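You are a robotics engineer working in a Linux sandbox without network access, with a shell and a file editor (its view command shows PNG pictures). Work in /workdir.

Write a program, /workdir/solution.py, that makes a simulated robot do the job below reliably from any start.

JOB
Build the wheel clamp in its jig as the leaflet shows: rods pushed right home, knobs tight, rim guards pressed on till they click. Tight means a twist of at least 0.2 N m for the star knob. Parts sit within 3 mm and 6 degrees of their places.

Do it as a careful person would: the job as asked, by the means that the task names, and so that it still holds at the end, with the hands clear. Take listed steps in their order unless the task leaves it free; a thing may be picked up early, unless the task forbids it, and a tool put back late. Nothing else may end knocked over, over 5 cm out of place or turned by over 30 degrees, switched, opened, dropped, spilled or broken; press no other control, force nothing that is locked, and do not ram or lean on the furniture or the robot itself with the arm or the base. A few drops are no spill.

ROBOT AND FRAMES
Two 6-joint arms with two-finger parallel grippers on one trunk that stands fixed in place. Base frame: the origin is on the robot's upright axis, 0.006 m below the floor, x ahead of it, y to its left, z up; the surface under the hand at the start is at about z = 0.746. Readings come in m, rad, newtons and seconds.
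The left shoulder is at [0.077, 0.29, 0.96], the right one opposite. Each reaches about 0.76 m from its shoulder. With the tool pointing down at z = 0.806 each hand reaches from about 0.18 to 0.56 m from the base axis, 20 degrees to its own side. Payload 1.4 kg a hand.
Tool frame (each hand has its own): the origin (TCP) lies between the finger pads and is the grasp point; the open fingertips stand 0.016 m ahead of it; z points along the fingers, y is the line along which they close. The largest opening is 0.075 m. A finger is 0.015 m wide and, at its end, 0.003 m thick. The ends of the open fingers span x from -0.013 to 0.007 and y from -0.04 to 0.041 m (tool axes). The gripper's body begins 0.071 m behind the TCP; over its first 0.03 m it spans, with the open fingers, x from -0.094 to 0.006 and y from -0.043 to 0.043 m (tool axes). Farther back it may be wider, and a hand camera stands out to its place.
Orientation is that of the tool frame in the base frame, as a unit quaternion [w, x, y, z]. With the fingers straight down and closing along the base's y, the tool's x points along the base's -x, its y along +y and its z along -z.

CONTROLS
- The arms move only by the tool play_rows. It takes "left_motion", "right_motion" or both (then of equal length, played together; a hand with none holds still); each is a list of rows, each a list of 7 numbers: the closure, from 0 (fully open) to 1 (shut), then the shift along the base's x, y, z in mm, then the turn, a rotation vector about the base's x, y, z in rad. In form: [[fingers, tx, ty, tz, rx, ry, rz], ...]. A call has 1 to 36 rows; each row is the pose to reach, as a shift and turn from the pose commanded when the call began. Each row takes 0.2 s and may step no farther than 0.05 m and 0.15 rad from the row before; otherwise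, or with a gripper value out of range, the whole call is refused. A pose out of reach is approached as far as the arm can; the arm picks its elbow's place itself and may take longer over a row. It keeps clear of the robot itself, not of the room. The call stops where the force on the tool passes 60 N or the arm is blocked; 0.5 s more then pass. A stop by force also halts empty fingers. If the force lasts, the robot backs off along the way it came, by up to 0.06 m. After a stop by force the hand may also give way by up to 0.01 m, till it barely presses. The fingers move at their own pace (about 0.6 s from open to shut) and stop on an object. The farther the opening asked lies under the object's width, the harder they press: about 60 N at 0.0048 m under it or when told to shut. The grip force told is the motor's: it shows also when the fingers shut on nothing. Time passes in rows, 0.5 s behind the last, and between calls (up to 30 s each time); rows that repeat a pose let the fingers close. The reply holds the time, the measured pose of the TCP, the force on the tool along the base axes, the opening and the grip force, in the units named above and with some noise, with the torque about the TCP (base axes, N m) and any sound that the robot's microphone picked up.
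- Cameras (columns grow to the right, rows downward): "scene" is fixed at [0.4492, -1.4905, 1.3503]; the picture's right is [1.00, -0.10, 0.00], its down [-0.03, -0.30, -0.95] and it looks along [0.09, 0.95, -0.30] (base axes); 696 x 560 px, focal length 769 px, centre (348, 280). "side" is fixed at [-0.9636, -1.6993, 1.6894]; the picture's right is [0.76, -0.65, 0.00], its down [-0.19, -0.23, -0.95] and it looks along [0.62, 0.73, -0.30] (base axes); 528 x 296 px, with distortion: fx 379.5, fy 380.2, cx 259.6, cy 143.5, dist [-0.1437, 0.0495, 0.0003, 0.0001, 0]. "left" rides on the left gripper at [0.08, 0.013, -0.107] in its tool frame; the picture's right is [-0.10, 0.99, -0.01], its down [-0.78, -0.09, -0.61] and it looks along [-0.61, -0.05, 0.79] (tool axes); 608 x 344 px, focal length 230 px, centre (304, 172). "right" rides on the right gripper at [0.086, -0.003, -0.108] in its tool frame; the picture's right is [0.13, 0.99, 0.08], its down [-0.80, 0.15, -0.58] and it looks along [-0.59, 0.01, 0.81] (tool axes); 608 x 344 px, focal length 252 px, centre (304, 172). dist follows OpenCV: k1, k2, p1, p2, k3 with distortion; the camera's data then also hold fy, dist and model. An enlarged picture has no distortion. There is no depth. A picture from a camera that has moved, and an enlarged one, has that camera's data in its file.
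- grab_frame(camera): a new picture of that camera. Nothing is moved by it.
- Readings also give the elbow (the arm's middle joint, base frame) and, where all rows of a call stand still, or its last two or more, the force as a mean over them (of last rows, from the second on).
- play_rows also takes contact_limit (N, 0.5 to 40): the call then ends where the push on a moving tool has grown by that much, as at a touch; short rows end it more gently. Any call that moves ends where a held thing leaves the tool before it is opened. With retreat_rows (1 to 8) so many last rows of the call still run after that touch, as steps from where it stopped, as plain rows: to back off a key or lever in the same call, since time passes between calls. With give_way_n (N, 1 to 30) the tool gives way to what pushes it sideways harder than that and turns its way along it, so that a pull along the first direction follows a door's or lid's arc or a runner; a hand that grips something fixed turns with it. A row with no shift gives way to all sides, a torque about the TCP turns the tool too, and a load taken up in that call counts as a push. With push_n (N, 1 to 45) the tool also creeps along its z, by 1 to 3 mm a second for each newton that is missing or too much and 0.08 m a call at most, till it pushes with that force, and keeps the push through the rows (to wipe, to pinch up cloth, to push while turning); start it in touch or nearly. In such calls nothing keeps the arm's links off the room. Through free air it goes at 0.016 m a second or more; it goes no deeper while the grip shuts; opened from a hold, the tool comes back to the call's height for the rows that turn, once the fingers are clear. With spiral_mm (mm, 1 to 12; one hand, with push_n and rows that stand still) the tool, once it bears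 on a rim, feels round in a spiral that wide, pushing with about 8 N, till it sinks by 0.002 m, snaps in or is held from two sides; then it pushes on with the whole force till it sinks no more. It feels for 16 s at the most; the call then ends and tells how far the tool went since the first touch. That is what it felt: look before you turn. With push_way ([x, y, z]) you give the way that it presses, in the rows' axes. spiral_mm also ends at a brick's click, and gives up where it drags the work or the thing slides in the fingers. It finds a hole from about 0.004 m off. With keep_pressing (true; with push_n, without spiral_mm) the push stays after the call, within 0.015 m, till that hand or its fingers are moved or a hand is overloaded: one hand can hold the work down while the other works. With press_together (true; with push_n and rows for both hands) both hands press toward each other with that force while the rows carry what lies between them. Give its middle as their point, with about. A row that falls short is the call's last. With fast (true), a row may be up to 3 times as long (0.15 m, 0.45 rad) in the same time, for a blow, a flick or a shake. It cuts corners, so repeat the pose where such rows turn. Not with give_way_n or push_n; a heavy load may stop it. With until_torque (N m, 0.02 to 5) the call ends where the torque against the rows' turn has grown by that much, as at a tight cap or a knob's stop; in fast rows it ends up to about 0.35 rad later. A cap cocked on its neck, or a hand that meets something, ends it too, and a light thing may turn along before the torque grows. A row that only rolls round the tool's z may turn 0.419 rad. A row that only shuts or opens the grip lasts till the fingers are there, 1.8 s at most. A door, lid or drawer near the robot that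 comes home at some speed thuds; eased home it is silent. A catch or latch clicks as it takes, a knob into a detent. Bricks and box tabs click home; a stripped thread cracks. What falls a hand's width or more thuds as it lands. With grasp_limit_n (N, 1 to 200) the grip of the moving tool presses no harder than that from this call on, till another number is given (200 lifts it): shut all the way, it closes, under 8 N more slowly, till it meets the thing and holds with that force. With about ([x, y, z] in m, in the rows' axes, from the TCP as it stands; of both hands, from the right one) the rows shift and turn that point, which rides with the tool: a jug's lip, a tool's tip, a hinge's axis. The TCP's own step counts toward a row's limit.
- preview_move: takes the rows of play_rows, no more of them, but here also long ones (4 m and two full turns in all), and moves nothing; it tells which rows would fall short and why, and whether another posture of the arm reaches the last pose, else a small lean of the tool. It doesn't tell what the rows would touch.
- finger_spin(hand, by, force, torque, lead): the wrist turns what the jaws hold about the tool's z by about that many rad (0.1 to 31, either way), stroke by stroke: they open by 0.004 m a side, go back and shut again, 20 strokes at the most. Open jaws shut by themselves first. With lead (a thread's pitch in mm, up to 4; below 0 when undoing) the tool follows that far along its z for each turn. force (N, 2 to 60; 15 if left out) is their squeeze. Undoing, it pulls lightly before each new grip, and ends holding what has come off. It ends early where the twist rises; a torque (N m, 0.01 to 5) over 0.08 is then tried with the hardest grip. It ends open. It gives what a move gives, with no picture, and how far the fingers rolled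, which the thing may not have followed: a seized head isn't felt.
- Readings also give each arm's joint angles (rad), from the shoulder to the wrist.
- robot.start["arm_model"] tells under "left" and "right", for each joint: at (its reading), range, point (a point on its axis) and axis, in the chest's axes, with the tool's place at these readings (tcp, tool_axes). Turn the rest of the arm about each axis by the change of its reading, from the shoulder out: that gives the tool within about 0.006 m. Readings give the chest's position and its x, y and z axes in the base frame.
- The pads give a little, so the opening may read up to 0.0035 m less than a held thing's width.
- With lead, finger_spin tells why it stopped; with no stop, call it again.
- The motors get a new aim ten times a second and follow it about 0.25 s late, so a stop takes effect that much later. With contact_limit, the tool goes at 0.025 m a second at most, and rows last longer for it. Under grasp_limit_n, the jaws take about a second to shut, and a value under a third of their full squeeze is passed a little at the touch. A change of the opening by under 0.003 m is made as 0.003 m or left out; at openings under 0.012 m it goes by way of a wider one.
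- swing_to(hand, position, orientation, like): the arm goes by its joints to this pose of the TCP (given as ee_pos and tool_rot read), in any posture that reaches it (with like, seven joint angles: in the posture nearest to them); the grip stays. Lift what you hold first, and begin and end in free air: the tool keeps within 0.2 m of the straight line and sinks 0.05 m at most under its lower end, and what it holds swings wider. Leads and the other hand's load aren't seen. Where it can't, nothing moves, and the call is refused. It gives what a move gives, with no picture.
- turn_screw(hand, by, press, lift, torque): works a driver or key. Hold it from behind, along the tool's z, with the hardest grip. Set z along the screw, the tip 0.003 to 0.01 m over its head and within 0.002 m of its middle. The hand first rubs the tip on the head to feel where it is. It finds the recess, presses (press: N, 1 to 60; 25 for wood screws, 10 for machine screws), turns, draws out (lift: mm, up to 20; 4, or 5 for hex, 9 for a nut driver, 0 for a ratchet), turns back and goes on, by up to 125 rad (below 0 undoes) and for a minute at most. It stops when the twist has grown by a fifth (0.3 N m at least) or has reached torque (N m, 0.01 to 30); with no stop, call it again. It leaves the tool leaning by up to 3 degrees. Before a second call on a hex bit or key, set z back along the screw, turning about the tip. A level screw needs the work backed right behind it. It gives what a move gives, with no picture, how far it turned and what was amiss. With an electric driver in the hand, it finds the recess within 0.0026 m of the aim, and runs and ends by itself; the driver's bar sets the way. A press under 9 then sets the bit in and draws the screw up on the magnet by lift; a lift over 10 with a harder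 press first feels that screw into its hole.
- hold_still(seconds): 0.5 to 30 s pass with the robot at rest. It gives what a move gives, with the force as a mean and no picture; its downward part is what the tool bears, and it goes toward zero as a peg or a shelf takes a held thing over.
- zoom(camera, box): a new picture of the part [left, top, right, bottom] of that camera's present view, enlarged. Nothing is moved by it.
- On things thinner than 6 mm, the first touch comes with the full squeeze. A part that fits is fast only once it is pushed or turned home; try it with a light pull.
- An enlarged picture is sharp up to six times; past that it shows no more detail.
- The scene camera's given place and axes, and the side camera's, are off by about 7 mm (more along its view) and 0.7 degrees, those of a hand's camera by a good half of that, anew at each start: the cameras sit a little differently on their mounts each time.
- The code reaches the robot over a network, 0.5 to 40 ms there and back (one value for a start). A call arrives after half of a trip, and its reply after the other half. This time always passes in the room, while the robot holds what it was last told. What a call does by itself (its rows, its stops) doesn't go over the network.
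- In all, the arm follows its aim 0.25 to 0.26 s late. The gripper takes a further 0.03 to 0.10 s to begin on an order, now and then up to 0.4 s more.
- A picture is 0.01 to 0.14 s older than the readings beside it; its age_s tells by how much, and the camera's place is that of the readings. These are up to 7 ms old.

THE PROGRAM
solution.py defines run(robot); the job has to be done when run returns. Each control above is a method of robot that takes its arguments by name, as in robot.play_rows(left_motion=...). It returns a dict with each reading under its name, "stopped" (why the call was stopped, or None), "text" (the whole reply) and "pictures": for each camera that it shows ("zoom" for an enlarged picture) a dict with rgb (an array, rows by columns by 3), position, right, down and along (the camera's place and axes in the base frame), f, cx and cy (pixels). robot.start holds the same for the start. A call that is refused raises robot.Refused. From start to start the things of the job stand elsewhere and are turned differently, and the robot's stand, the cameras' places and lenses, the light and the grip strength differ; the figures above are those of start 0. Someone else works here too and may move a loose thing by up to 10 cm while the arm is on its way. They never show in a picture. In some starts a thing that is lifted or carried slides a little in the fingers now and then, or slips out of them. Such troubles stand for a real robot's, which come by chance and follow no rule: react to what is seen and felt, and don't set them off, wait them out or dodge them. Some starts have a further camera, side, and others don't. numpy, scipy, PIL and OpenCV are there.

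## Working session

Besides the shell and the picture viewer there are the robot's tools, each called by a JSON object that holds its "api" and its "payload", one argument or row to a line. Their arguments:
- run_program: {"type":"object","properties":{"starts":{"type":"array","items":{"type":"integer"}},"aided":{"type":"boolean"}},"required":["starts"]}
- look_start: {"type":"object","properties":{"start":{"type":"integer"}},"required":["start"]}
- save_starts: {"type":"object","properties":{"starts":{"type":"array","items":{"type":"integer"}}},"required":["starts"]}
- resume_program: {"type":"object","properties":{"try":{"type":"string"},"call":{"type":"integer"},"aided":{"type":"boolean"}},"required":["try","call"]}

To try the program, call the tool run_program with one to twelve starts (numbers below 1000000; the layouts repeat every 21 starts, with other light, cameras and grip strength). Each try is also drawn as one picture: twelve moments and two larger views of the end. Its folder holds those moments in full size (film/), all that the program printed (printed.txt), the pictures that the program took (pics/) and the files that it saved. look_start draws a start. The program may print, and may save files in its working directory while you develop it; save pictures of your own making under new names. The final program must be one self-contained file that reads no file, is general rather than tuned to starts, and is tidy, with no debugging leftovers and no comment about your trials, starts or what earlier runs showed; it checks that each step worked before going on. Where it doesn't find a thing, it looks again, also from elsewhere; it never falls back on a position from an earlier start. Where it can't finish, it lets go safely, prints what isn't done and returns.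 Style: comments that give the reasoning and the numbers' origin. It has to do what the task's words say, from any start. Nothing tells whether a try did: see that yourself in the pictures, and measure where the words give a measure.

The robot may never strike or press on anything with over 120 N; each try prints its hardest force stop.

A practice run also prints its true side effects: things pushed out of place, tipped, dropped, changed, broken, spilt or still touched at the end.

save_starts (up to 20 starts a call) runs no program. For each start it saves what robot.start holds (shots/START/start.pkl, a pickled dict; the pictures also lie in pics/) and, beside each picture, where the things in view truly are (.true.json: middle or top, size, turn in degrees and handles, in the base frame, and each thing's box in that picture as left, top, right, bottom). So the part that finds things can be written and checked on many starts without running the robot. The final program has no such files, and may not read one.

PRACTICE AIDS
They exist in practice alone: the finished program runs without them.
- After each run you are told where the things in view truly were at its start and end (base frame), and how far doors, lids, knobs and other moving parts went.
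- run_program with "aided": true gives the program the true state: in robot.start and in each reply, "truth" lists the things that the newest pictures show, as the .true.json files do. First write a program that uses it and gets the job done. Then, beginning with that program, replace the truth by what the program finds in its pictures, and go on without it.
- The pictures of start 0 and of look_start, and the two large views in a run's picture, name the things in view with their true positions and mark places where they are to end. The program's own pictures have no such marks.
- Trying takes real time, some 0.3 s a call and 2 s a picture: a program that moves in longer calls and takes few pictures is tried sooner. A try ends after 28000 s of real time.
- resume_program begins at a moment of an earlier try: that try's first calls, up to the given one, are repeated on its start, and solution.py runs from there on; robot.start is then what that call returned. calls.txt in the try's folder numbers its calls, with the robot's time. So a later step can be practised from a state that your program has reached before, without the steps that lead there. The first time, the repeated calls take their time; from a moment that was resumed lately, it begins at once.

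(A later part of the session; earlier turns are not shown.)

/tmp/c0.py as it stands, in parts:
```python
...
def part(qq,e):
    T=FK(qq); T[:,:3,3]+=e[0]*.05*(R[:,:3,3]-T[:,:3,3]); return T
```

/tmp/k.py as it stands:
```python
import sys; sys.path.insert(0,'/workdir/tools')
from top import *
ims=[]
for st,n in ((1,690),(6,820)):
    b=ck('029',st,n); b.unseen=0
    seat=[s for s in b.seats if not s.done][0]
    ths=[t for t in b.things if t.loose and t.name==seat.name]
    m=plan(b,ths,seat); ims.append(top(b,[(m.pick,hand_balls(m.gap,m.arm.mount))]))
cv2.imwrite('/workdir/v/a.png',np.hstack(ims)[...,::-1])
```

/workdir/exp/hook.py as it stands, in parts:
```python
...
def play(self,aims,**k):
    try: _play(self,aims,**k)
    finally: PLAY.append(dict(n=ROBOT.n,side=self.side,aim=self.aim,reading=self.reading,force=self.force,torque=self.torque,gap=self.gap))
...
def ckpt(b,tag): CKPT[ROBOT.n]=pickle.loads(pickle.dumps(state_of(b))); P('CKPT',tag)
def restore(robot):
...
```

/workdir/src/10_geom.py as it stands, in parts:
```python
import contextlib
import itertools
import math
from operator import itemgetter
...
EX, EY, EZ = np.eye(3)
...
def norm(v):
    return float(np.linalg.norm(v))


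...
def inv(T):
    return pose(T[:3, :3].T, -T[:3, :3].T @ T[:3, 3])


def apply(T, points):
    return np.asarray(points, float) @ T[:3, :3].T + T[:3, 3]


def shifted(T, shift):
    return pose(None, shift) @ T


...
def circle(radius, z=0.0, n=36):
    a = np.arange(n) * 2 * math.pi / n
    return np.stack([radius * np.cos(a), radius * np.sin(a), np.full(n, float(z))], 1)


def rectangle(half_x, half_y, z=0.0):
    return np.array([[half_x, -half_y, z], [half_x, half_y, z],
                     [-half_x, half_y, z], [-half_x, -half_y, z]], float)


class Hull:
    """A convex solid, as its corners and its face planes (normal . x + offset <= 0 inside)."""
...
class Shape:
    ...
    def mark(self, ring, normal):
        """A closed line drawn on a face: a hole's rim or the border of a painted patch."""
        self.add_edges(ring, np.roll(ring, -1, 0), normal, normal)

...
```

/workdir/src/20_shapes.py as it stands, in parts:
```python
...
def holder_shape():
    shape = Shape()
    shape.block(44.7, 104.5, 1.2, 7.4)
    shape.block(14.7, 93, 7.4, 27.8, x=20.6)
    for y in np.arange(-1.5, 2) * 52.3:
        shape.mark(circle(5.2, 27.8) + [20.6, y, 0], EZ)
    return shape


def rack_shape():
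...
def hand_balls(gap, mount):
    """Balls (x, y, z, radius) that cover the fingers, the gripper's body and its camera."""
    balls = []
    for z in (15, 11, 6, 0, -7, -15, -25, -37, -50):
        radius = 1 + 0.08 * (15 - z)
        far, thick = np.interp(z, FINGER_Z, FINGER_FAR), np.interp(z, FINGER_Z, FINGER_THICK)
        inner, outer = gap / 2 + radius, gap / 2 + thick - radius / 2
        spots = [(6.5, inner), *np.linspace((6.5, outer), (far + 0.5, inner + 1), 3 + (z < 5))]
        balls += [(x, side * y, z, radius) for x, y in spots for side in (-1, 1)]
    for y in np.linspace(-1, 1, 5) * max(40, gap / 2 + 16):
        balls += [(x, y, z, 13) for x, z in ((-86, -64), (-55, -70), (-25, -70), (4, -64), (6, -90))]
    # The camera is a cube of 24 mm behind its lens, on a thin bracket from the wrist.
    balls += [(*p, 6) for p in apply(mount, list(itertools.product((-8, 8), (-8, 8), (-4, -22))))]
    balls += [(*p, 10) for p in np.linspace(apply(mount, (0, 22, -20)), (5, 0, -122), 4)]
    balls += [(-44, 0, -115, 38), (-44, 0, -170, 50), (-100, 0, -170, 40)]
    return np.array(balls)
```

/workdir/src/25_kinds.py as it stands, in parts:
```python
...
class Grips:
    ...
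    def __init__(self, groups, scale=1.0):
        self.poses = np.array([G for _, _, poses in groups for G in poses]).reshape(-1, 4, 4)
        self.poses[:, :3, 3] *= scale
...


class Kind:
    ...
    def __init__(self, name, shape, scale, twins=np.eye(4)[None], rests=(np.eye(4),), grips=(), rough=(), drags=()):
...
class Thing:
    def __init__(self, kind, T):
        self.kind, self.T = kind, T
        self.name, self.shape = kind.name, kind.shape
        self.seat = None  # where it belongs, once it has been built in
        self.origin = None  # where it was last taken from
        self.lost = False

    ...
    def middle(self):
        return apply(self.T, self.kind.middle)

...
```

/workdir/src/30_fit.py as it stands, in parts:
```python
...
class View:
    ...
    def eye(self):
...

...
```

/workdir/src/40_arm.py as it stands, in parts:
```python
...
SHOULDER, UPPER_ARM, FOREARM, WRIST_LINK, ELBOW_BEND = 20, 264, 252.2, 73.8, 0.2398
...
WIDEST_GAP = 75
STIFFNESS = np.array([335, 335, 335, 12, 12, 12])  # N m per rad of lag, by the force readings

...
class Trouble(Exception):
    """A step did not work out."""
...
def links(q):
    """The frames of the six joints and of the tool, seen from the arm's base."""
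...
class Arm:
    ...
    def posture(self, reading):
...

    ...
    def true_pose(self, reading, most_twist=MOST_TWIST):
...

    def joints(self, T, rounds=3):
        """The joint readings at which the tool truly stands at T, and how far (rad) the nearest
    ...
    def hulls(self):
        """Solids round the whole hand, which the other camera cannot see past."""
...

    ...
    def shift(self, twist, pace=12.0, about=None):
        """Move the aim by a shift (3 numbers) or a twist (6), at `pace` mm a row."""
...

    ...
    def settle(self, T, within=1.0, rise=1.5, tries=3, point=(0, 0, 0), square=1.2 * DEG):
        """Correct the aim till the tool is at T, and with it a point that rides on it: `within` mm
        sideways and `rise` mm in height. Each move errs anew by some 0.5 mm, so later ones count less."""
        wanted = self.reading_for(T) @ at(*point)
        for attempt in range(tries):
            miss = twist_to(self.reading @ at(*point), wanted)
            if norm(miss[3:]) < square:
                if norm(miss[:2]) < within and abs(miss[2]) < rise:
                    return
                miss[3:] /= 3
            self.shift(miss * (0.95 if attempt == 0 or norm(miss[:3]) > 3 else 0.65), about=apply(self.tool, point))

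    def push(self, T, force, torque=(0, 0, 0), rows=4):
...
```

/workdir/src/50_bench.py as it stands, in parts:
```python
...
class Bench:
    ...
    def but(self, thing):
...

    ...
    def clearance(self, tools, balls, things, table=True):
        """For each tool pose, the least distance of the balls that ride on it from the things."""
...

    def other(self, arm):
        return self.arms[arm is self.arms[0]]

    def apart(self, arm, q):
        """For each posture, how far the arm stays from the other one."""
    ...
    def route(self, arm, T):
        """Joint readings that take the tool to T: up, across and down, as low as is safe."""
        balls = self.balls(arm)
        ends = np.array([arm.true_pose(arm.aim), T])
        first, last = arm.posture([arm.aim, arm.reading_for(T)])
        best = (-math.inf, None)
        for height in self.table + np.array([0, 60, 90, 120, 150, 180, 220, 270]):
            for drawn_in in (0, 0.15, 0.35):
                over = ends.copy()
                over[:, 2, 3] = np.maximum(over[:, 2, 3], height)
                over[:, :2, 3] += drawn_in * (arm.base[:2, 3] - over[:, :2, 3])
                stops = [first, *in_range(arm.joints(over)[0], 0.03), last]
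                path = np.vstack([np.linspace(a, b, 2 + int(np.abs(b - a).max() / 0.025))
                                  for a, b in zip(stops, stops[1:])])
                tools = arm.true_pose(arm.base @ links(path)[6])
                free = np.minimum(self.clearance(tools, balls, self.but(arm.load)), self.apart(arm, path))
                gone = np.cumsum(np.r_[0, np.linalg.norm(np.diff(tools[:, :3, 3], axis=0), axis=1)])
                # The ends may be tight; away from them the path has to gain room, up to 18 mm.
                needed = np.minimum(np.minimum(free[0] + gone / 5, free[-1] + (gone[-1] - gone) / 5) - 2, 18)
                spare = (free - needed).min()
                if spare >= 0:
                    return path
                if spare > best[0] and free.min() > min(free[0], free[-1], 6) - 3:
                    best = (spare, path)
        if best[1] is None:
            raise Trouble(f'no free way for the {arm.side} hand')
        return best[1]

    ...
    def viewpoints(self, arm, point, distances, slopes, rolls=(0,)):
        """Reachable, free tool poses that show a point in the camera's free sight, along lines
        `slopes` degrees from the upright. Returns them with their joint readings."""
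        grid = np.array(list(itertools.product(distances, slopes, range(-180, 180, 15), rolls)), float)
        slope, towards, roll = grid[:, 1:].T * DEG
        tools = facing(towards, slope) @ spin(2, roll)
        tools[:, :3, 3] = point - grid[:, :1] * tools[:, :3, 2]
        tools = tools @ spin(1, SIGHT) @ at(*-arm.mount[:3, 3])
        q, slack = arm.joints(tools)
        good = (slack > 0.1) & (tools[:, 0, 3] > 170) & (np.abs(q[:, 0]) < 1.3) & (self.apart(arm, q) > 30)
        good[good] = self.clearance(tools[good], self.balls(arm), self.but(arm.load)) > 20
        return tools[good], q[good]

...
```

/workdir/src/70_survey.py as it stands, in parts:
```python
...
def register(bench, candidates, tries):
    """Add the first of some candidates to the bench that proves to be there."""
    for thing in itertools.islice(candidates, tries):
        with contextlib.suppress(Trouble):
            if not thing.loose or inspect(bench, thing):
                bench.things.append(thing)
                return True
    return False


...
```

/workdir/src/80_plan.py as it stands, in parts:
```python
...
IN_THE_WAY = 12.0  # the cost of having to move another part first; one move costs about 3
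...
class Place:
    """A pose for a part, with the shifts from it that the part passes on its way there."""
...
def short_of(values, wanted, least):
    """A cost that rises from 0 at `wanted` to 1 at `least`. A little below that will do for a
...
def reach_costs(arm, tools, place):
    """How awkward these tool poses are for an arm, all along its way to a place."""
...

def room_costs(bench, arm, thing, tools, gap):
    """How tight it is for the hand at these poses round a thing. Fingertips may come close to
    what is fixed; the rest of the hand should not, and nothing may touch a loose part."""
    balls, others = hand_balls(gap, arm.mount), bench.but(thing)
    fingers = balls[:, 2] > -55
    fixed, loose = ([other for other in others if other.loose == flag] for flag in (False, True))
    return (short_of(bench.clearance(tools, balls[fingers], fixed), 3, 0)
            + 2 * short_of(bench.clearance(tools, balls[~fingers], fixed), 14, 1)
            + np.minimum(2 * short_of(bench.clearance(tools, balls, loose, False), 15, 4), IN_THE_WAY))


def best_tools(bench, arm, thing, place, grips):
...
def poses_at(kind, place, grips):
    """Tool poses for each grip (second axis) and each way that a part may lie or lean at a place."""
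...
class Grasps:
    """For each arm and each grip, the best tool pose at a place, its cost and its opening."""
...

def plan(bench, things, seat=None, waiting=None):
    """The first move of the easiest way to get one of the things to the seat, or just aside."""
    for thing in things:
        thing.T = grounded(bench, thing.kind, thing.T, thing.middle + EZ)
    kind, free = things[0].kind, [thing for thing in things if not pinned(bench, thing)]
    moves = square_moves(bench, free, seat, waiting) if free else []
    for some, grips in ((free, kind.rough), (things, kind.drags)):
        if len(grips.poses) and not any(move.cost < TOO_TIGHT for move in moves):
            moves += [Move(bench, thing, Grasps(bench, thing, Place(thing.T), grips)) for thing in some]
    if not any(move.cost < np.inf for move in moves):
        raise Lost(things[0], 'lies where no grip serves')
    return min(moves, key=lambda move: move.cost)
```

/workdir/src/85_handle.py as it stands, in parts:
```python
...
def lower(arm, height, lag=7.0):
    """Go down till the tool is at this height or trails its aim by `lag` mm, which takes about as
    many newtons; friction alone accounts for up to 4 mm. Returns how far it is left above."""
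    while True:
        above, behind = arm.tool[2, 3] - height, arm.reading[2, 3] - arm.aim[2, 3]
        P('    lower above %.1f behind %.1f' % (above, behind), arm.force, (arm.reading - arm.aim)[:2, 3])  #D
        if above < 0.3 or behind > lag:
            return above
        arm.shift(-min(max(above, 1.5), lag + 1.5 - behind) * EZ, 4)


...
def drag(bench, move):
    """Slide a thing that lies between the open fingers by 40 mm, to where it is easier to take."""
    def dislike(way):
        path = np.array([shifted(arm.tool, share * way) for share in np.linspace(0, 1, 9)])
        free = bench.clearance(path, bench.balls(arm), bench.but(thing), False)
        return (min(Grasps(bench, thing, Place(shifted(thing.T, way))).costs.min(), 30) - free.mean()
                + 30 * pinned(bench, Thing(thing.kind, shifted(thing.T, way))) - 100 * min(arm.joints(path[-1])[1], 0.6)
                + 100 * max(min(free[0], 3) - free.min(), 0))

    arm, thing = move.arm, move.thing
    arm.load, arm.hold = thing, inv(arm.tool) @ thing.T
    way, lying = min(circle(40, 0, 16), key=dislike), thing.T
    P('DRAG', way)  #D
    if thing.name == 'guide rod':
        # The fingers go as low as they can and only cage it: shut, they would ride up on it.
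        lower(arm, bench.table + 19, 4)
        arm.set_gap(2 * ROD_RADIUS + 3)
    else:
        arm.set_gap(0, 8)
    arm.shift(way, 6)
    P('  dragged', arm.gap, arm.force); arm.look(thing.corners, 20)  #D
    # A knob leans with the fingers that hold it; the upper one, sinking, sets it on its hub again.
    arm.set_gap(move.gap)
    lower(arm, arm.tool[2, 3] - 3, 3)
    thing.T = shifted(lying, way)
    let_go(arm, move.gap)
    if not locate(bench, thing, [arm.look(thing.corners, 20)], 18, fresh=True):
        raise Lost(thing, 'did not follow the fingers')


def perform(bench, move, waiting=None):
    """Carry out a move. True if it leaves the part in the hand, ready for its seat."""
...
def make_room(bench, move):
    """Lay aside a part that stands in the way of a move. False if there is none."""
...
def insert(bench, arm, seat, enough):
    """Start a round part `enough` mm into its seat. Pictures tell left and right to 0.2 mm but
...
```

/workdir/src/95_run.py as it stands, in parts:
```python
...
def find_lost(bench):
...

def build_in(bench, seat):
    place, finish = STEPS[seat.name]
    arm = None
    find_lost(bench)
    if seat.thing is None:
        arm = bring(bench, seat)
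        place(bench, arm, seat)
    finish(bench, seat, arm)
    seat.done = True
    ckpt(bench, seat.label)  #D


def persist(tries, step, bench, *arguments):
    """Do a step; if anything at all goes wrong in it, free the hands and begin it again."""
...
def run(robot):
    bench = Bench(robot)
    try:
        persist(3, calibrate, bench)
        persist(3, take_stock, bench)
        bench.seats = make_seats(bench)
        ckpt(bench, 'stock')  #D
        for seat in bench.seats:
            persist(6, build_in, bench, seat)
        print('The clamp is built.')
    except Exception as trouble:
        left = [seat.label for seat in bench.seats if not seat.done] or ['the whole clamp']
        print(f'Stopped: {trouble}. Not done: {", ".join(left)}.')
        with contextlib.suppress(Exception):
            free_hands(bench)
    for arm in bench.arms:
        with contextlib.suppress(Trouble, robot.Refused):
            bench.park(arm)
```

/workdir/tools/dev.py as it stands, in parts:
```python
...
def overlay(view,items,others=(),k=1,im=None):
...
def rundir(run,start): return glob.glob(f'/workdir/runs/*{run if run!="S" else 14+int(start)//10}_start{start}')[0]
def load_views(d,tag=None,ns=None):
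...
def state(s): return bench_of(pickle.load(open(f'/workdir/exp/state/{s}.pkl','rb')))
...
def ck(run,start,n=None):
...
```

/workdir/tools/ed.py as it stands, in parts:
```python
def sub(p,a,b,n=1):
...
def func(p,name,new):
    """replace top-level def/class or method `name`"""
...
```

View /workdir/v/a.png

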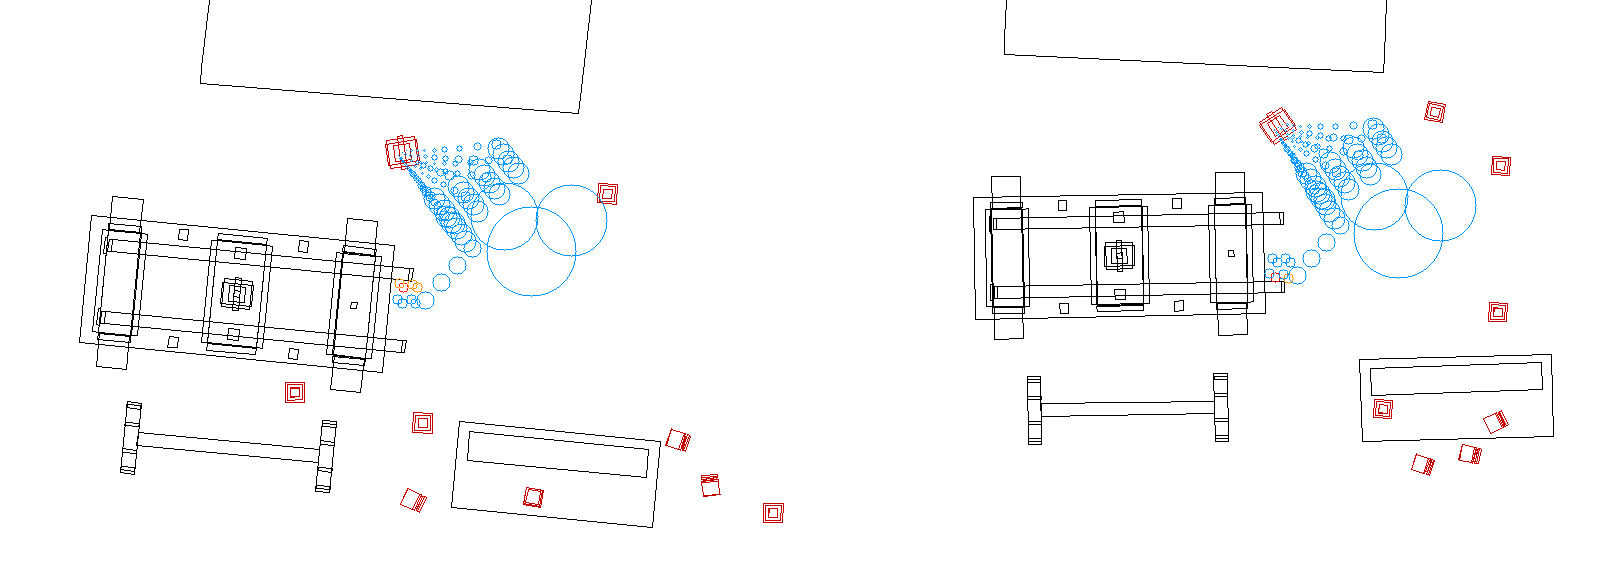

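```bash
cd /workdir && cat > /tmp/e.py <<'E'
import sys,re; sys.path.insert(0,'tools')
from ed import *
sub('20_',"(-44, 0, -170, 50), (-100, 0, -170, 40)]","(-44, 0, -170, 50)]")
sub('50_','''    def other(self, arm):''','''    def motor_clearance(self, arm, tools):
        """The same for the wrist's motor, which stands out to one side and does not roll with the hand."""
        wrists = arm.base @ links(arm.posture(tools))[3]
        return self.clearance(wrists, np.array([[-56, 0, WRIST_LINK, 40]]), self.but(arm.load))

    def other(self, arm):''')
sub('50_',"""                free = np.minimum(self.clearance(tools, balls, self.but(arm.load)), self.apart(arm, path))""",
"""                free = np.minimum(self.leeway(arm, tools), self.apart(arm, path))""")
sub('50_',"""        balls = self.balls(arm)
        ends""","""        ends""")
sub('50_',"self.clearance(tools[good], self.balls(arm), self.but(arm.load)) > 20","self.leeway(arm, tools[good]) > 20")
func('50_','balls','''    def leeway(self, arm, tools):
        """For each tool pose, how far the hand as it is now, and its load, stay from everything."""
        balls = hand_balls(max(arm.gap, arm.opening), arm.mount)
        if arm.load:
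            balls = np.vstack([balls, arm.load.kind.balls(arm.hold)])
        return np.minimum(self.clearance(tools, balls, self.but(arm.load)), self.motor_clearance(arm, tools))
''')
sub('80_',"""    return (short_of(bench.clearance(tools, balls[fingers], fixed), 3, 0)
            + 2 * short_of(bench.clearance(tools, balls[~fingers], fixed), 14, 1)""","""    body = np.minimum(bench.clearance(tools, balls[~fingers], fixed), bench.motor_clearance(arm, tools))
    return (short_of(bench.clearance(tools, balls[fingers], fixed), 3, 0) + 2 * short_of(body, 14, 1)""")
sub('85_',"""        path = np.array([shifted(arm.tool, share * way) for share in np.linspace(0, 1, 9)])
        free = bench.clearance(path, bench.balls(arm), bench.but(thing), False)""","""        path = np.array([shifted(arm.tool, share * way) for share in np.linspace(0, 1, 9)])
        free = bench.clearance(path, balls, bench.but(thing), False)""")
sub('85_',"""    arm.load, arm.hold = thing, inv(arm.tool) @ thing.T
    way, lying = min(circle(40, 0, 16), key=dislike), thing.T""","""    balls = np.vstack([hand_balls(move.gap, arm.mount), thing.kind.balls(inv(arm.tool) @ thing.T)])
    way = min(circle(40, 0, 16), key=dislike)""")
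sub('85_',"shifted(lying, way)","shifted(thing.T, way)")
E
python3 /tmp/e.py; grep -n "\.balls(arm" src/*; cat >> /tmp/k.py <<'E'
E
sed -i 's|m=plan(b,ths,seat); ims|m=plan(b,ths,seat); print(m.cost,m.gap,m.blocker(b),angle(m.pick[:3,2],-EZ)/DEG,m.arm.joints(m.pick)); ims|' /tmp/k.py; python3 /tmp/k.py
```

```text
src/50_bench.py:70:            balls = np.vstack([balls, arm.load.kind.balls(arm.hold)])
src/70_survey.py:21:                good = (arm.joints(tools)[1] > 0.05) & (bench.clearance(tools, bench.balls(arm), bench.things) > 20)
10.701578573222825 34.41042180864953 None 63.999999999999986 (array([ 0.27,  1.66,  0.43, -0.01, -0.41,  1.43]), np.float64(0.041604523576924235))
2220.8715163582074 26.378352160203047 None 64.0 (array([ 0.19,  1.6 ,  0.54, -0.1 , -0.34,  1.34]), np.float64(0.1488787547000997))
```

```bash
cd /workdir && sed -i 's/bench.clearance(tools, bench.balls(arm), bench.things) > 20/bench.leeway(arm, tools) > 20/' src/70_survey.py && cat > /tmp/k2.py <<'E'
import sys; sys.path.insert(0,'/workdir/tools')
from top import *
b=ck('029',6,820); b.unseen=0
th=[t for t in b.things if t.loose and t.name=='star knob'][0]; arm=b.arms[0]
tools=poses_at(th.kind,Place(th.T),th.kind.drags.poses)[0].reshape(-1,4,4)
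q,s=arm.joints(tools); k=np.flatnonzero((s>0.1)&(q[:,5]<0))
balls=hand_balls(27,arm.mount)
for i in k[:8]:
    c=np.array([b.clearance(tools[i][None],x[None],[t for t in b.things if not t.loose])[0] for x in balls]); c[balls[:,2]>-55]+=10
    print(q[i],s[i].round(2),reach_costs(arm,tools[i][None],Place(th.T)),room_costs(b,arm,th,tools[i][None],27),balls[c.argmin()],c.min().round(1))
E
python3 /tmp/k2.py
```

```text
[ 0.34  1.38  0.9  -0.16 -0.19 -1.75] 0.31 [2.58] [inf] [-55.  20. -70.  13.] -14.8
[ 0.34  1.38  0.94 -0.23 -0.19 -1.74] 0.32 [2.95] [inf] [-55.  20. -70.  13.] -13.9
[ 0.34  1.38  0.97 -0.3  -0.2  -1.73] 0.32 [3.38] [inf] [-55.  20. -70.  13.] -11.2
[ 0.34  1.39  0.99 -0.37 -0.2  -1.73] 0.33 [3.87] [inf] [-55.   0. -70.  13.] -12.6
[ 0.42  1.43  0.8  -0.12  0.1  -1.57] 0.41 [2.58] [inf] [-86.  20. -64.  13.] -22.4
[ 0.42  1.43  0.85 -0.2   0.1  -1.57] 0.46 [2.95] [inf] [-86.  40. -64.  13.] -23.4
[ 0.42  1.42  0.88 -0.27  0.1  -1.57] 0.49 [3.38] [inf] [-86.  40. -64.  13.] -26.3
[ 0.42  1.43  0.91 -0.34  0.11 -1.57] 0.49 [3.87] [inf] [-86.  40. -64.  13.] -29.2
```

```bash
cd /workdir && cat > /tmp/k2.py <<'E'
import sys; sys.path.insert(0,'/workdir/tools')
from top import *
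for s in range(20):
    b=state(s); b.unseen=0
    small=[t for t in b.things if t.loose and t.name in('star knob','clamp claw','rim guard')]
    def costs(t): return np.array([Grasps(b,t,Place(t.T),g).costs.min() if len(g.poses) else np.inf for g in (t.kind.grips,t.kind.rough,t.kind.drags)]).round(0)
    c0=[costs(t) for t in small]
    for seat in b.seats[:5]:
        t=[t for t in b.things if t.loose and t.name==seat.name][0]; t.T=seat.T; t.seat=seat
    for t,c in zip(small,c0):
        c1=costs(t); r=min(norm((a.base[:3,3]-t.middle)[:2]) for a in b.arms)
        if c1[0]>4.5 and not 12<c1[0]<16 or r>670: print(s,t.name,t.middle.round(),'r %.0f'%r,c,c1)
E
python3 /tmp/k2.py
```

```text
0 star knob [ 722. -171.  759.] r 675 [ 2. inf  7.] [ 2. inf  8.]
1 star knob [731.   2. 747.] r 734 [inf inf  5.] [  inf   inf 2330.]
6 clamp claw [ 771. -239.  771.] r 713 [ 3. inf inf] [ 3. inf inf]
6 star knob [755. -69. 755.] r 733 [inf inf  7.] [  inf   inf 2318.]
15 clamp claw [680. -13. 777.] r 684 [ 3. inf inf] [ 4. inf inf]
16 rim guard [ 318. -396.  746.] r 275 [1024.    1.   inf] [1024.    1.   inf]
16 rim guard [ 320. -341.  744.] r 264 [1179.    3.   inf] [1179.    3.   inf]
16 star knob [ 757. -386.  742.] r 702 [ 5. inf  6.] [ 5. inf  6.]
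18 rim guard [632. 103. 745.] r 605 [ 2.  2. inf] [inf inf inf]
18 clamp claw [ 708. -106.  768.] r 677 [ 2. inf inf] [ 2. inf inf]
19 star knob [ 724. -415.  748.] r 674 [ 2. inf  6.] [ 2. inf  6.]
```

```bash
cd /workdir && cat > /tmp/e.py <<'E'
import sys,re; sys.path.insert(0,'tools')
from ed import *
sub('25_',"""    def __init__(self, kind, T):
        self.kind, self.T = kind, T""","""    def __init__(self, kind, T, seat=None):
        self.kind, self.T = kind, T""")
sub('25_',"self.seat = None  # where","self.seat = seat  # where")
sub('80_','def plan(','''def hemmed_in(bench, thing):
    """Whether a part would be hard to take when its turn comes, with the clamp built that far."""
    turn = max(k for k, seat in enumerate(bench.seats) if seat.name == thing.name)
    later = copy.copy(bench)
    later.things = ([other for other in bench.things if not other.kind.part]
                    + [Thing(bench.kinds[seat.name], seat.T, seat) for seat in bench.seats[:turn]])
    return Grasps(later, thing, Place(thing.T)).costs.min() > 5


def plan(''')
sub('95_','def build_in(','''def fetch_early(bench):
    """For far parts the hand has to come in low, which it can only do while the jig is empty."""
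    find_lost(bench)
    for thing in [thing for thing in bench.things if thing.name in ('star knob', 'clamp claw', 'rim guard')] * 6:
        if hemmed_in(bench, thing):
            move = plan(bench, [thing])
            if not make_room(bench, move):
                perform(bench, move)


def build_in(''')
sub('95_',"""        for seat in bench.seats:
            persist""","""        with contextlib.suppress(Trouble):
            persist(4, fetch_early, bench)
        ckpt(bench, 'early')  #D
        for seat in bench.seats:
            persist""")
sub('10_','import contextlib\n','import contextlib\nimport copy\n')
E
python3 /tmp/e.py; sed -i "s/if m\[2\]!='trouble'\]/if m[2] not in('trouble','early')]/" tools/sm; cat src/70_survey.py; grep -h "CKPT stock" runs/029_start{1,6,16}/printed.txt
```

```text
# Survey postures: distance of the tool from the arm's base, its lean, and the arm's turns
# outwards (degrees). Together they show each spot within reach in two pictures or more.
SURVEY = ((200, -8, (35, 0, -35)), (300, -5, (-55, -20, 15, 50)), (420, 5, (28, 3, -22, -47)),
          (490, 12, (-25, 10)))
# What is on the bench. Large things come first, so that bits of them are not taken for small ones.
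STOCK = {'leaflet': 1, 'holder': 1, 'sliding bracket': 1, 'head carriage': 1, 'rack': 1,
         'guide rod': 2, 'end bracket': 1, 'rim guard': 4, 'clamp claw': 4, 'star knob': 2}


def survey(bench, offset=0):
    views = []
    for arm in bench.arms:
        bench.park(bench.other(arm))
        for reach, lean, headings in SURVEY:
            for turn in np.sign(arm.base[1, 3]) * np.add(headings, offset) * DEG:
                tools = np.array([arm.base @ spin(2, turn) @ at(r) @ facing(0, (lean + more) * DEG)
                                  for r in range(reach, reach - 200, -25) for more in (0, 8)])
                tools[:, 2, 3] = bench.table + 170
                good = (arm.joints(tools)[1] > 0.05) & (bench.leeway(arm, tools) > 20)
                if good.any():
                    bench.travel(arm, tools[good][0])
                    views.append(arm.look())
    return views


def likeness(sights, used):
    """A cost for lines of sight that are within 40 degrees of those used before."""
    return sum(6 * np.maximum(0.7 - np.linalg.norm(sights - sight, axis=1), 0) for sight in used)


def look_round(bench, points, count):
    """Pictures of a patch of the bench, from sides as unlike as can be."""
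    views, middle = [], points.mean(0)
    for _ in range(count):
        used = [unit(view.eye - middle) for view in views]
        arm = bench.face(None, middle[None] + 40 * EZ, lambda sights: likeness(sights, used) - 2 * sights[:, 2])
        views.append(arm.look(points, 30))
    return views


def side_view(bench, rod, arms=None, ends=(-1, 1), used=()):
    """A picture of one half of a rod, from the side: it is too long to be seen well all at once."""
    def dislike(sights):
        return 4 * np.abs(sights @ rod.T[:3, 2]) + 6 * np.abs(sights[:, 2] - 0.65) + 2 * likeness(sights, used)

    halves = [apply(rod.T, np.linspace(0, end * (rod.shape.bounds[1, 2] + 25), 12)[:, None] * EZ) for end in ends]
    half = min(halves, key=lambda half: min(bench.vantage(arm, rod, half[5:], dislike)[0] for arm in arms or bench.arms))
    return bench.face(rod, half[5:], dislike, arms).look(half, 35)


def inspect(bench, thing):
    """Look at a supposed part from close by and measure its pose. False if it is not there."""
    if thing.name == 'guide rod':
        views = [side_view(bench, thing, ends=[1])]
        views.append(side_view(bench, thing, ends=[-1], used=[-views[0].T[:3, 2]]))
    else:
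        # The end bracket's way round shows on its long sides.
        liked = 4 * thing.T[:3, 1] if thing.name == 'end bracket' else EZ
        views = [bench.face(thing, thing.marks, lambda sights: -np.abs(sights @ liked)).look(thing.corners, 18)]
    found = locate(bench, thing, views, 18, fresh=True)
    if found and thing.name == 'end bracket' and not right_way_round(bench, thing.T, views[0]):
        thing.T = thing.T @ spin(2, math.pi)
    return found and not any(clash(thing, other) for other in bench.but(thing))


def register(bench, candidates, tries):
    """Add the first of some candidates to the bench that proves to be there."""
    for thing in itertools.islice(candidates, tries):
        with contextlib.suppress(Trouble):
            if not thing.loose or inspect(bench, thing):
                bench.things.append(thing)
                return True
    return False


def seek(bench, kind, near=None):
    """Find one more part of a kind, however it lies: round the place `near`, then all over."""
    bench.unseen = UNSEEN
    for attempt in range(near is None, 3):
        if attempt == 0:
            views = look_round(bench, circle(150) + [*near[:2], bench.table], 3)
        else:
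            # A black part on a black plate shows only in enlarged pictures.
            views, near = survey(bench, 8 * (-1) ** attempt), None
            for plate in bench.things:
                if plate.name in ('jig', 'holder', 'rack'):
                    views += look_round(bench, plate.corners, 2)
        if register(bench, Search(bench, views).find(kind, kind.rests, near), 4):
            bench.unseen = 0
            return
    raise Trouble(f'a {kind.name} was not found')


def restock(bench):
    for name, count in STOCK.items():
        while bench.kinds[name].part and sum(thing.name == name for thing in bench.things) < count:
            seek(bench, bench.kinds[name])
    bench.unseen = 0


def take_stock(bench):
    search = Search(bench, survey(bench))
    bench.border = search.mat_border()
    bench.things = [thing for thing in bench.things if thing.name not in STOCK]
    for name, count in STOCK.items():
        # Claws and knobs are laid out upright as a rule; fallen ones are sought if some are missing.
        kind = bench.kinds[name]
        candidates = search.find(kind, kind.rests if name == 'rim guard' else kind.rests[:1])
        for _ in range(count):
            register(bench, candidates, 2)
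    restock(bench)
[134 230s] CKPT stock
[283 462s] CKPT stock
[139 241s] CKPT stock
```

```bash
cd /workdir && tools/lg 029 16 1000 1030 . 150 | head -20; tools/pl 029 16 1008 1017 | cut -c1-150; python3 - <<'E'
import pickle
L=pickle.load(open('/workdir/runs/029_start16/log.pkl','rb')); print([l['n'] for l in L if 1000<l['n']<1030])
E
```

```text
[1000] hold 0.45 197 [-0.13 0.01 0.19 0.07 0.13 0.01] gap 14.8
[1000] host 0.64 207 [-0.27 2.34 1.8 0.04 -0.58 -0.17]
[1000] miss across -0.26 along 0.33 [0.57 0.05 0.02 0.02]
[1001] @ -0.10 -1.11 -1.81 behind -0.8 [2.2 0.1 0. ]
[1002] @ 0.94 -0.04 -2.41 behind 0.6 [-0.4 0.4 0.8]
[1003] @ 0.14 -0.21 -3.72 behind 1.3 [-0.7 0.2 0.4]
[1004] @ -0.16 0.03 -6.10 behind 0.9 [-4.2 -1.8 -1.4]
[1005] press 3 [-3.8 -0.3 4.2] -0.6 False
[1010] host 0.55 267 [-0.23 1.72 2.23 0.06 -0.44 -0.25]
[1010] seated 0.49 [-0.39 -0.08 1.41 -0.13 0.12 0.15] [-3.4 -6.8 -9.8]
[1010] CKPT near claw of the sliding bracket
[1010] move rim guard [321. -353. 739.] right 11.6 45 45 to rim guard on the far claw of the end bracket
[1012] locate rim guard 0.71 379 [-0.01 -0.03 1.05 0. 0. 5.49] dz 1.0 [-2.2 -7. -9.2]
[1014] locate rim guard 0.58 400 [0. -0.4 -0.01 -0. -0. -0.09] dz 1.0 [-2.2 -7.4 -9.2]
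 #1016 play_rows ['stops so far: 1, the hardest at 72 N', 'stopped in row 1 (right hand): the force on the tool passed its limit at 72 N (the readings
[1016] TROUBLE the right arm did not get there (stopped in row 1 (right hand): the force on the tool passed its limit at 72 N (the readings are from a
 #1017 play_rows ['stops so far: 1, the hardest at 72 N']
 #1018 play_rows ['stops so far: 1, the hardest at 72 N']
[1018] move rim guard [321. -353. 739.] right 12.2 45 45 to rim guard on the far claw of the end bracket
 #1019 play_rows ['stops so far: 1, the hardest at 72 N']
1008 [0. 0. 0. 0. 0. 0.] [ 0.17 -0.    0.1  -0.06  0.11  0.06] [-0.6  0.8 -0.4]
1009 [ 0.   -2.92 -4.45  7.36  0.    0.  ] [ 0.04 -2.58 -4.59  7.31  0.07  0.04] [ 0.3  0.2 38.2]
1011 [-44.47 -39.11  76.12 -64.45 -37.68 -69.46] [-44.05 -38.88  75.84 -64.52 -37.07 -69.1 ] [-115.9 -178.   -21.9]
1013 [-46.07 -30.28  74.53 -66.83 -40.96 -77.36] [-45.62 -29.95  74.49 -67.29 -40.36 -76.6 ] [-117.8 -178.2  -46.2]
1015 [-46.19 -25.62  74.6  -71.42 -40.99 -77.67] [-46.75 -26.28  74.48 -70.25 -42.9  -77.02] [-117.7 -176.6  -54.1]
1016 [-47.04 -26.92  74.41 -69.72 -43.43 -77.07] [-47.04 -26.92  74.41 -69.72 -43.43 -77.07] [-116.8 -177.1  -51.1]
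1017 [-47.04 -26.92  74.41 -69.72 -43.43 -77.07] [-47.06 -26.9   74.43 -69.75 -43.44 -77.09] [-116.9 -177.1  -51.2]
[1010, 1012, 1014, 1020, 1022, 1025, 1028]
```

```bash
cd /workdir && tools/show 029 16 1012,1014 2 1; cat > /tmp/k2.py <<'E'
import sys; sys.path.insert(0,'/workdir/tools')
from top import *
b=ck('029',16,1010); b.unseen=0; arm=b.arms[0]
PL={p['n']:p for p in pickle.load(open(rundir('029',16)+'/play.pkl','rb'))}
for n in (1013,1015,1016):
    T=arm.true_pose(PL[n]['reading']); balls=hand_balls(PL[n]['gap'],arm.mount)
    c=np.array([b.clearance(T[None],x[None],[t for t in b.things if not t.loose])[0] for x in balls]); k=c.argsort()[:3]
    print(n,PL[n]['gap'],PL[n]['force'],PL[n]['torque'],T[:3,3],T[:3,2],T[:3,1],'\n',np.c_[balls[k],c[k]])
h=[t for t in b.things if t.name=='holder'][0]; print(h.T[:3,3],b.table)
L={l['n']:l for l in pickle.load(open(rundir('029',16)+'/log.pkl','rb'))}
vs=load_views(rundir('029',16),ns=[1012,1014])
ims=[overlay(v,[(h.shape,h.T)]) for v in vs]
cv2.imwrite('/workdir/v/b.png',np.hstack([np.array(i) for i in ims])[...,::-1])
E
python3 /tmp/k2.py; sed -n 5,20p tools/dev.py; sed -n 44,60p tools/dev.py
```

```text
1013 24.9 [-1.2  1.7  1.8] [ 0.    0.02 -0.05] [ 314.77 -356.31  761.46] [ 0.57  0.42 -0.71] [-0.59  0.81  0.  ] 
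 [[  1.23 -14.73  15.     1.     3.58]
 [ -4.03 -14.45  15.     1.     3.64]
 [ -0.83 -15.15  11.     1.32   5.89]]
1015 24.1 [-26.6  -7.4  40.1] [-0.53 -0.72 -0.3 ] [ 314.91 -354.46  753.36] [ 0.58  0.44 -0.68] [-0.59  0.81  0.03] 
 [[ -4.03 -14.05  15.     1.     0.98]
 [ -8.16 -14.37  11.     1.32   1.34]
 [  1.23 -14.33  15.     1.     3.67]]
1016 24.400000000000002 [-17.4  -4.7  28.3] [-0.32 -0.46 -0.29] [ 315.81 -354.91  756.26] [ 0.58  0.45 -0.68] [-0.59  0.81  0.03] 
 [[ -4.03 -14.2   15.     1.    -0.12]
 [  1.23 -14.48  15.     1.     2.56]
 [ -0.83 -14.9   11.     1.32   3.07]]
[ 326.81 -421.36  721.31] 720.6889899055985
def overlay(view,items,others=(),k=1,im=None):
    im=cv2.resize(view.rgb,None,fx=k,fy=k,interpolation=cv2.INTER_CUBIC) if im is None else im
    for j,(sh,T) in enumerate(items):
        _,px,_,_=edge_samples(sh,T,view,others,most=900,spacing=4/k)
        for x,y in np.round((px+.5)*k-.5).astype(int): im[y,x]=[(255,0,255),(255,255,0),(0,255,255)][j%3]
    return im
def rundir(run,start): return glob.glob(f'/workdir/runs/*{run if run!="S" else 14+int(start)//10}_start{start}')[0]
def load_views(d,tag=None,ns=None):
    out=[]
    files=sorted((f for f in glob.glob(d+'/pics/*.png') if '/000_' not in f),key=lambda f:int(f.split('/')[-1].split('_')[0])); log=pickle.load(open(d+'/log.pkl','rb'))
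    for L,fn in zip(log,files[-len(log):]):
        if (tag is None or L.get('tag')==tag) and (ns is None or L['n'] in ns):
            rgb=cv2.imread(fn)[...,::-1].copy()
            v=View(rgb,L['f'],*L['c'],L['T'],[h.moved(inv(L['mount']),1.2) for h in finger_hulls(L['gap'])]); v.log=L; v.n=L['n']; v.arm=L['side']; out.append(v)
    return out
class ROB: start=pickle.load(open('/workdir/shots/0/start.pkl','rb'))
def ck(run,start,n=None):
    C=pickle.load(open(rundir(run,start)+'/ckpt.pkl','rb')); return bench_of(C[n or max(C)])
def show(run,start,ns,cols=2,sc=1):
    d=rundir(run,start); C=pickle.load(open(d+'/ckpt.pkl','rb')); kinds=make_kinds(C[max(C)]['scale']) if C else state(int(start)%21).kinds
    V=load_views(d,ns=ns); import os
    if os.path.exists('/workdir/v/a.png'): os.remove('/workdir/v/a.png')
    mont([overlay(v,[(kinds[n].shape,T) for n,T in v.log['fits']]) for v in V],cols,labels=[v.n for v in V],sc=sc)
```

View /workdir/v/b.png

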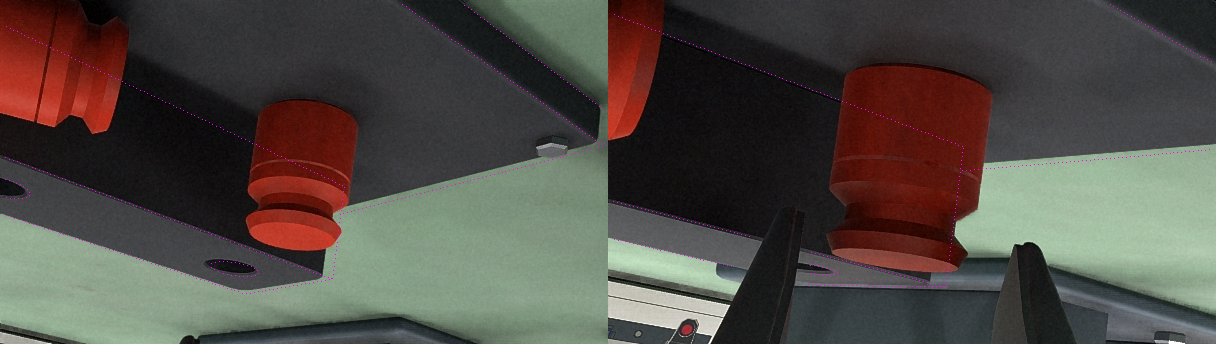

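```bash
cd /workdir && cat > /tmp/k2.py <<'E'
import sys; sys.path.insert(0,'/workdir/tools')
from top import *
b=ck('029',16,1010); h=[t for t in b.things if t.name=='holder'][0]
v=load_views(rundir('029',16),ns=[1012])[0]
for px in ((536,149),(567,149),(552,151)):
    d=v.T[:3,:3]@np.r_[(np.array(px)-v.centre)/v.f,1]; p=v.eye+d*(b.table+9.5-v.eye[2])/d[2]; print(apply(inv(h.T),p)/b.scale)
E
python3 /tmp/k2.py; cat > /tmp/e.py <<'E'
import sys,re; sys.path.insert(0,'tools')
from ed import *
func('80_','room_costs','''def room_costs(bench, arm, thing, tools, gap):
    """How tight it is for the hand at these poses round a thing. Fingertips may come right down
    on what is fixed, and within 2.5 mm of its sides. The rest of the hand should keep well clear
    of it, and nothing may touch a loose part."""
    balls, others = hand_balls(gap, arm.mount), bench.but(thing)
    fingers = balls[:, 2] > -55
    fixed, loose = ([other for other in others if other.loose == flag] for flag in (False, True))
    body = np.minimum(bench.clearance(tools, balls[~fingers], fixed), bench.motor_clearance(arm, tools))
    return (short_of(bench.clearance(shifted(tools, 2.5 * EZ), balls[fingers], fixed), 6, 2.5) + 2 * short_of(body, 14, 1)
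            + np.minimum(2 * short_of(bench.clearance(tools, balls, loose, False), 15, 4), IN_THE_WAY))
''')
sub('40_',"""            self.shift(miss * (0.95 if attempt == 0 or norm(miss[:3]) > 3 else 0.65), about=apply(self.tool, point))
""","""            self.shift(miss * (0.95 if attempt == 0 or norm(miss[:3]) > 3 else 0.65), 6, apply(self.tool, point))
            if norm(self.force) > BLOCKED:
                raise Trouble(f'the {self.side} hand has met something')
""")
sub('40_',"STIFFNESS = ","BLOCKED = 25  # N: more than friction alone ever shows\nSTIFFNESS = ")
E
python3 /tmp/e.py; python3 - <<'E'
import pickle,glob,numpy as np
for f in sorted(glob.glob('/workdir/runs/029_*/play.pkl')):
    P=pickle.load(open(f,'rb')); F=np.array([np.linalg.norm(p['force']) for p in P]); lag=np.array([np.linalg.norm((p['aim']-p['reading'])[:3,3]) for p in P])
    print(f[-18:],np.percentile(F,[50,90,99]).round(),[(p['n'],int(x),int(l)) for p,x,l in zip(P,F,lag) if x>24])
E
```

```text
[-36.77  96.97   8.77]
[-40.87  99.76   8.79]
[-38.49  99.11   8.78]
29_start1/play.pkl [ 4.  8. 13.] []
9_start16/play.pkl [ 4. 11. 27.] [(1015, 48, 5), (1016, 33, 0), (1017, 32, 0), (1084, 24, 75), (1085, 27, 85), (1086, 28, 97), (1115, 25, 61), (1116, 27, 66), (1140, 25, 59), (1141, 27, 63), (1167, 34, 2), (1168, 40, 2), (1169, 42, 3), (1170, 32, 3), (1249, 24, 44), (1250, 29, 46), (1273, 26, 28), (1274, 27, 31), (1275, 24, 40), (1299, 26, 50), (1373, 26, 21), (1374, 26, 24), (1397, 24, 23), (1398, 27, 26), (1399, 28, 29), (1423, 25, 26), (1424, 27, 28), (1484, 24, 53), (1485, 24, 59), (1486, 27, 66)]
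29_start2/play.pkl [ 5.  8. 12.] []
29_start3/play.pkl [ 4.  7. 12.] [(231, 25, 6)]
29_start4/play.pkl [ 4.  8. 15.] []
29_start5/play.pkl [ 4.  8. 14.] []
29_start6/play.pkl [ 5.  8. 15.] [(854, 24, 7), (855, 37, 9), (856, 38, 9)]
29_start7/play.pkl [ 4.  9. 25.] [(258, 29, 5), (1035, 24, 61), (1036, 27, 66), (1037, 44, 96), (1038, 31, 48), (1039, 38, 53), (1066, 26, 33), (1067, 27, 36), (1068, 30, 40), (1189, 24, 93), (1190, 34, 105), (1264, 25, 7)]
```

```bash
cd /workdir && cat > /tmp/e.py <<'E'
import sys,re; sys.path.insert(0,'tools')
from ed import *
sub('20_',"""        shape.mark(circle(5.2, 27.8) + [20.6, y, 0], EZ)
""","""        shape.mark(circle(5.2, 27.8) + [20.6, y, 0], EZ)
    for screw in rectangle(38.5, 98.3, 0):
        shape.hulls.append(Hull([circle(3, z, 6) + screw for z in (7.4, 9.6)]))
""")
E
python3 /tmp/e.py; tools/lg 029 3 226 233; tools/lg 029 7 254 259; cat > exp/early.py <<'E'
@dev_run
def run(robot):
    b=restore(robot); b.unseen=0
    persist(2,fetch_early,b)
E
python3 tools/build.py exp/hook.py exp/early.py 029:1:134
```

```text
[226] hold 0.52 289 [-0.01 0.02 -0.05 0. -0.07 -0.02] gap 34.9
[228] lower above 9.3 behind -1.6 [0.8 -0.3 -3.4] [-0.81 -4.09]
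[229] lower above 4.0 behind 0.8 [-2.5 -0.4 11.5] [-1.31 -2.69]
[230] lower above 3.2 behind 4.0 [-4.4 -4.5 21.9] [-1.91 -2.29]
[231] lower above 2.9 behind 5.7 [-3.8 -5.9 24.7] [-2.01 -2.09]
[255] lower above 9.4 behind -4.3 [1.3 -1.3 -7.8] [0.28 -4.51]
[256] lower above 4.2 behind -0.1 [-1. -0.8 7.5] [0.48 -3.11]
[257] lower above 3.1 behind 3.0 [-0.3 -1.2 23.7] [0.18 -2.71]
[258] lower above 1.9 behind 4.8 [-2.5 -3.2 29.6] [-0.32 -1.71]Traceback (most recent call last):
  File "/workdir/tools/build.py", line 9, in <module>
    r,k,n=f.split(':'); st=[pickle.load(open(glob.glob(f'/workdir/runs/*{r}_start{k}*/ckpt.pkl')[0],'rb'))[int(n)]]
                            ~~~~~~~~~~~~~~~~~~~~~~~~~~~~~~~~~~~~~~~~~~~~~~~~~~~~~~~~~~~~~~~~~~~~~~~~~~~~~~^^^^^^^^
KeyError: 134
```

{"api": "resume_program", "payload": {
  "try": "029_start1",
  "call": 134,
  "aided": true
}}

```text
start 1: the program ran to its end; ended at 250 s after 11 calls; force stops 0; side effects: none; picture: runs/034_start1/film.png
truly, at the start (base frame, m): end bracket middle [0.699, 0.428, 0.753], turned 97.0 degrees; head carriage middle [0.501, 0.58, 0.76], turned -75.0 degrees; sliding bracket middle [0.648, 0.597, 0.76], turned -31.0 degrees; guide rod middle [0.378, 0.202, 0.757], turned 175.0 degrees; guide rod middle [0.428, 0.198, 0.757], turned 175.0 degrees; clamp claw middle [0.461, 0.126, 0.77], turned -68.0 degrees; clamp claw middle [0.514, -0.215, 0.77], turned 114.0 degrees; clamp claw middle [0.49, -0.051, 0.77], turned -16.0 degrees; clamp claw middle [0.687, -0.219, 0.77], turned -6.0 degrees; star knob middle [0.729, 0.008, 0.752], turned -172.0 degrees; star knob middle [0.615, -0.188, 0.752], turned 137.0 degrees; rim guard middle [0.343, -0.008, 0.746], turned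 -115.0 degrees; rim guard middle [0.348, -0.141, 0.756], turned -103.0 degrees; rim guard middle [0.413, -0.299, 0.746], turned -109.0 degrees; rim guard middle [0.366, -0.336, 0.746], turned 6.0 degrees
truly, at the end (base frame, m): end bracket middle [0.699, 0.428, 0.753], turned 97.0 degrees; head carriage middle [0.501, 0.58, 0.76], turned -75.0 degrees; sliding bracket middle [0.648, 0.597, 0.76], turned -31.0 degrees; guide rod middle [0.378, 0.202, 0.757], turned 175.0 degrees; guide rod middle [0.428, 0.198, 0.757], turned 175.0 degrees; clamp claw middle [0.461, 0.126, 0.77], turned -68.0 degrees; clamp claw middle [0.514, -0.215, 0.77], turned 114.0 degrees; clamp claw middle [0.49, -0.051, 0.77], turned -16.0 degrees; clamp claw middle [0.687, -0.219, 0.77], turned -6.0 degrees; star knob middle [0.729, 0.008, 0.752], turned -172.0 degrees; star knob middle [0.615, -0.188, 0.752], turned 137.0 degrees; rim guard middle [0.343, -0.008, 0.746], turned -115.0 degrees; rim guard middle [0.348, -0.141, 0.756], turned -103.0 degrees; rim guard middle [0.413, -0.299, 0.746], turned -109.0 degrees; rim guard middle [0.366, -0.336, 0.746], turned 6.0 degrees; leaflet middle [0.889, 0.015, 0.869], turned -95.0 degrees
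```

```bash
cd /workdir && tools/lg 034 1 0 200 . 130
```

```text
[0] CAP left 29.999999999999996
[1] TROUBLE the right arm did not get there (it fell short)
 [] 31.2
[3] CAP right 20.000000000000007
[6] locate rim guard 0.03 339 [25.09 8.26 -3.4 0. 0. 0.41] dz 0.0 [190.8 120.1 76.6]
[6] TROUBLE a rim guard is gone from its place
 [] 31.2
[8] CAP left 7.016709298534874e-15
[11] locate rim guard 0.10 253 [3.03 -5.74 -2.7 -0. -0. -3.64] dz 0.0 [106.6 67. 77.3]
[11] TROUBLE a rim guard is gone from its place
[11] end; cpu 0
```

```bash
cd /workdir && sed -i "s|_start{k}\*/ckpt|_start{k}/ckpt|" tools/build.py && cat > /tmp/e.py <<'E'
import sys,re; sys.path.insert(0,'tools')
from ed import *
sub('85_','''    many newtons; friction alone accounts for up to 4 mm. Returns how far it is left above."""''','''    many newtons, but five times that close to the shoulder; friction alone accounts for up to 4 mm
    or 8 N. Returns how far it is left above."""''')
sub('85_',"if above < 0.3 or behind > lag:","if above < 0.3 or max(behind, arm.force[2] - 8) > lag:")
E
python3 /tmp/e.py; python3 tools/build.py exp/hook.py exp/early.py 029:1:134
```

```text
2810 lines
```

{"api": "resume_program", "payload": {
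  "try": "029_start1",
  "call": 134,
  "aided": true
}}

```text
start 1: the program ran to its end; ended at 249 s after 16 calls; force stops 0; side effects: none; picture: runs/035_start1/film.png
truly, at the start (base frame, m): end bracket middle [0.699, 0.428, 0.753], turned 97.0 degrees; head carriage middle [0.501, 0.58, 0.76], turned -75.0 degrees; sliding bracket middle [0.648, 0.597, 0.76], turned -31.0 degrees; guide rod middle [0.378, 0.202, 0.757], turned 175.0 degrees; guide rod middle [0.428, 0.198, 0.757], turned 175.0 degrees; clamp claw middle [0.461, 0.126, 0.77], turned -68.0 degrees; clamp claw middle [0.514, -0.215, 0.77], turned 114.0 degrees; clamp claw middle [0.49, -0.051, 0.77], turned -16.0 degrees; clamp claw middle [0.687, -0.219, 0.77], turned -6.0 degrees; star knob middle [0.729, 0.008, 0.752], turned -172.0 degrees; star knob middle [0.615, -0.188, 0.752], turned 137.0 degrees; rim guard middle [0.343, -0.008, 0.746], turned -115.0 degrees; rim guard middle [0.348, -0.141, 0.756], turned -103.0 degrees; rim guard middle [0.413, -0.299, 0.746], turned -109.0 degrees; rim guard middle [0.366, -0.336, 0.746], turned 6.0 degrees
truly, at the end (base frame, m): end bracket middle [0.699, 0.428, 0.753], turned 97.0 degrees; head carriage middle [0.501, 0.58, 0.76], turned -75.0 degrees; sliding bracket middle [0.648, 0.597, 0.76], turned -31.0 degrees; guide rod middle [0.378, 0.202, 0.757], turned 175.0 degrees; guide rod middle [0.428, 0.198, 0.757], turned 175.0 degrees; clamp claw middle [0.461, 0.126, 0.77], turned -68.0 degrees; clamp claw middle [0.514, -0.215, 0.77], turned 114.0 degrees; clamp claw middle [0.49, -0.051, 0.77], turned -16.0 degrees; clamp claw middle [0.687, -0.219, 0.77], turned -6.0 degrees; star knob middle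 [0.697, -0.016, 0.752], turned -173.0 degrees; star knob middle [0.615, -0.188, 0.752], turned 137.0 degrees; rim guard middle [0.343, -0.008, 0.746], turned -115.0 degrees; rim guard middle [0.348, -0.141, 0.756], turned -103.0 degrees; rim guard middle [0.413, -0.299, 0.746], turned -109.0 degrees; rim guard middle [0.366, -0.336, 0.746], turned 6.0 degrees; leaflet middle [0.889, 0.015, 0.869], turned -95.0 degrees
```

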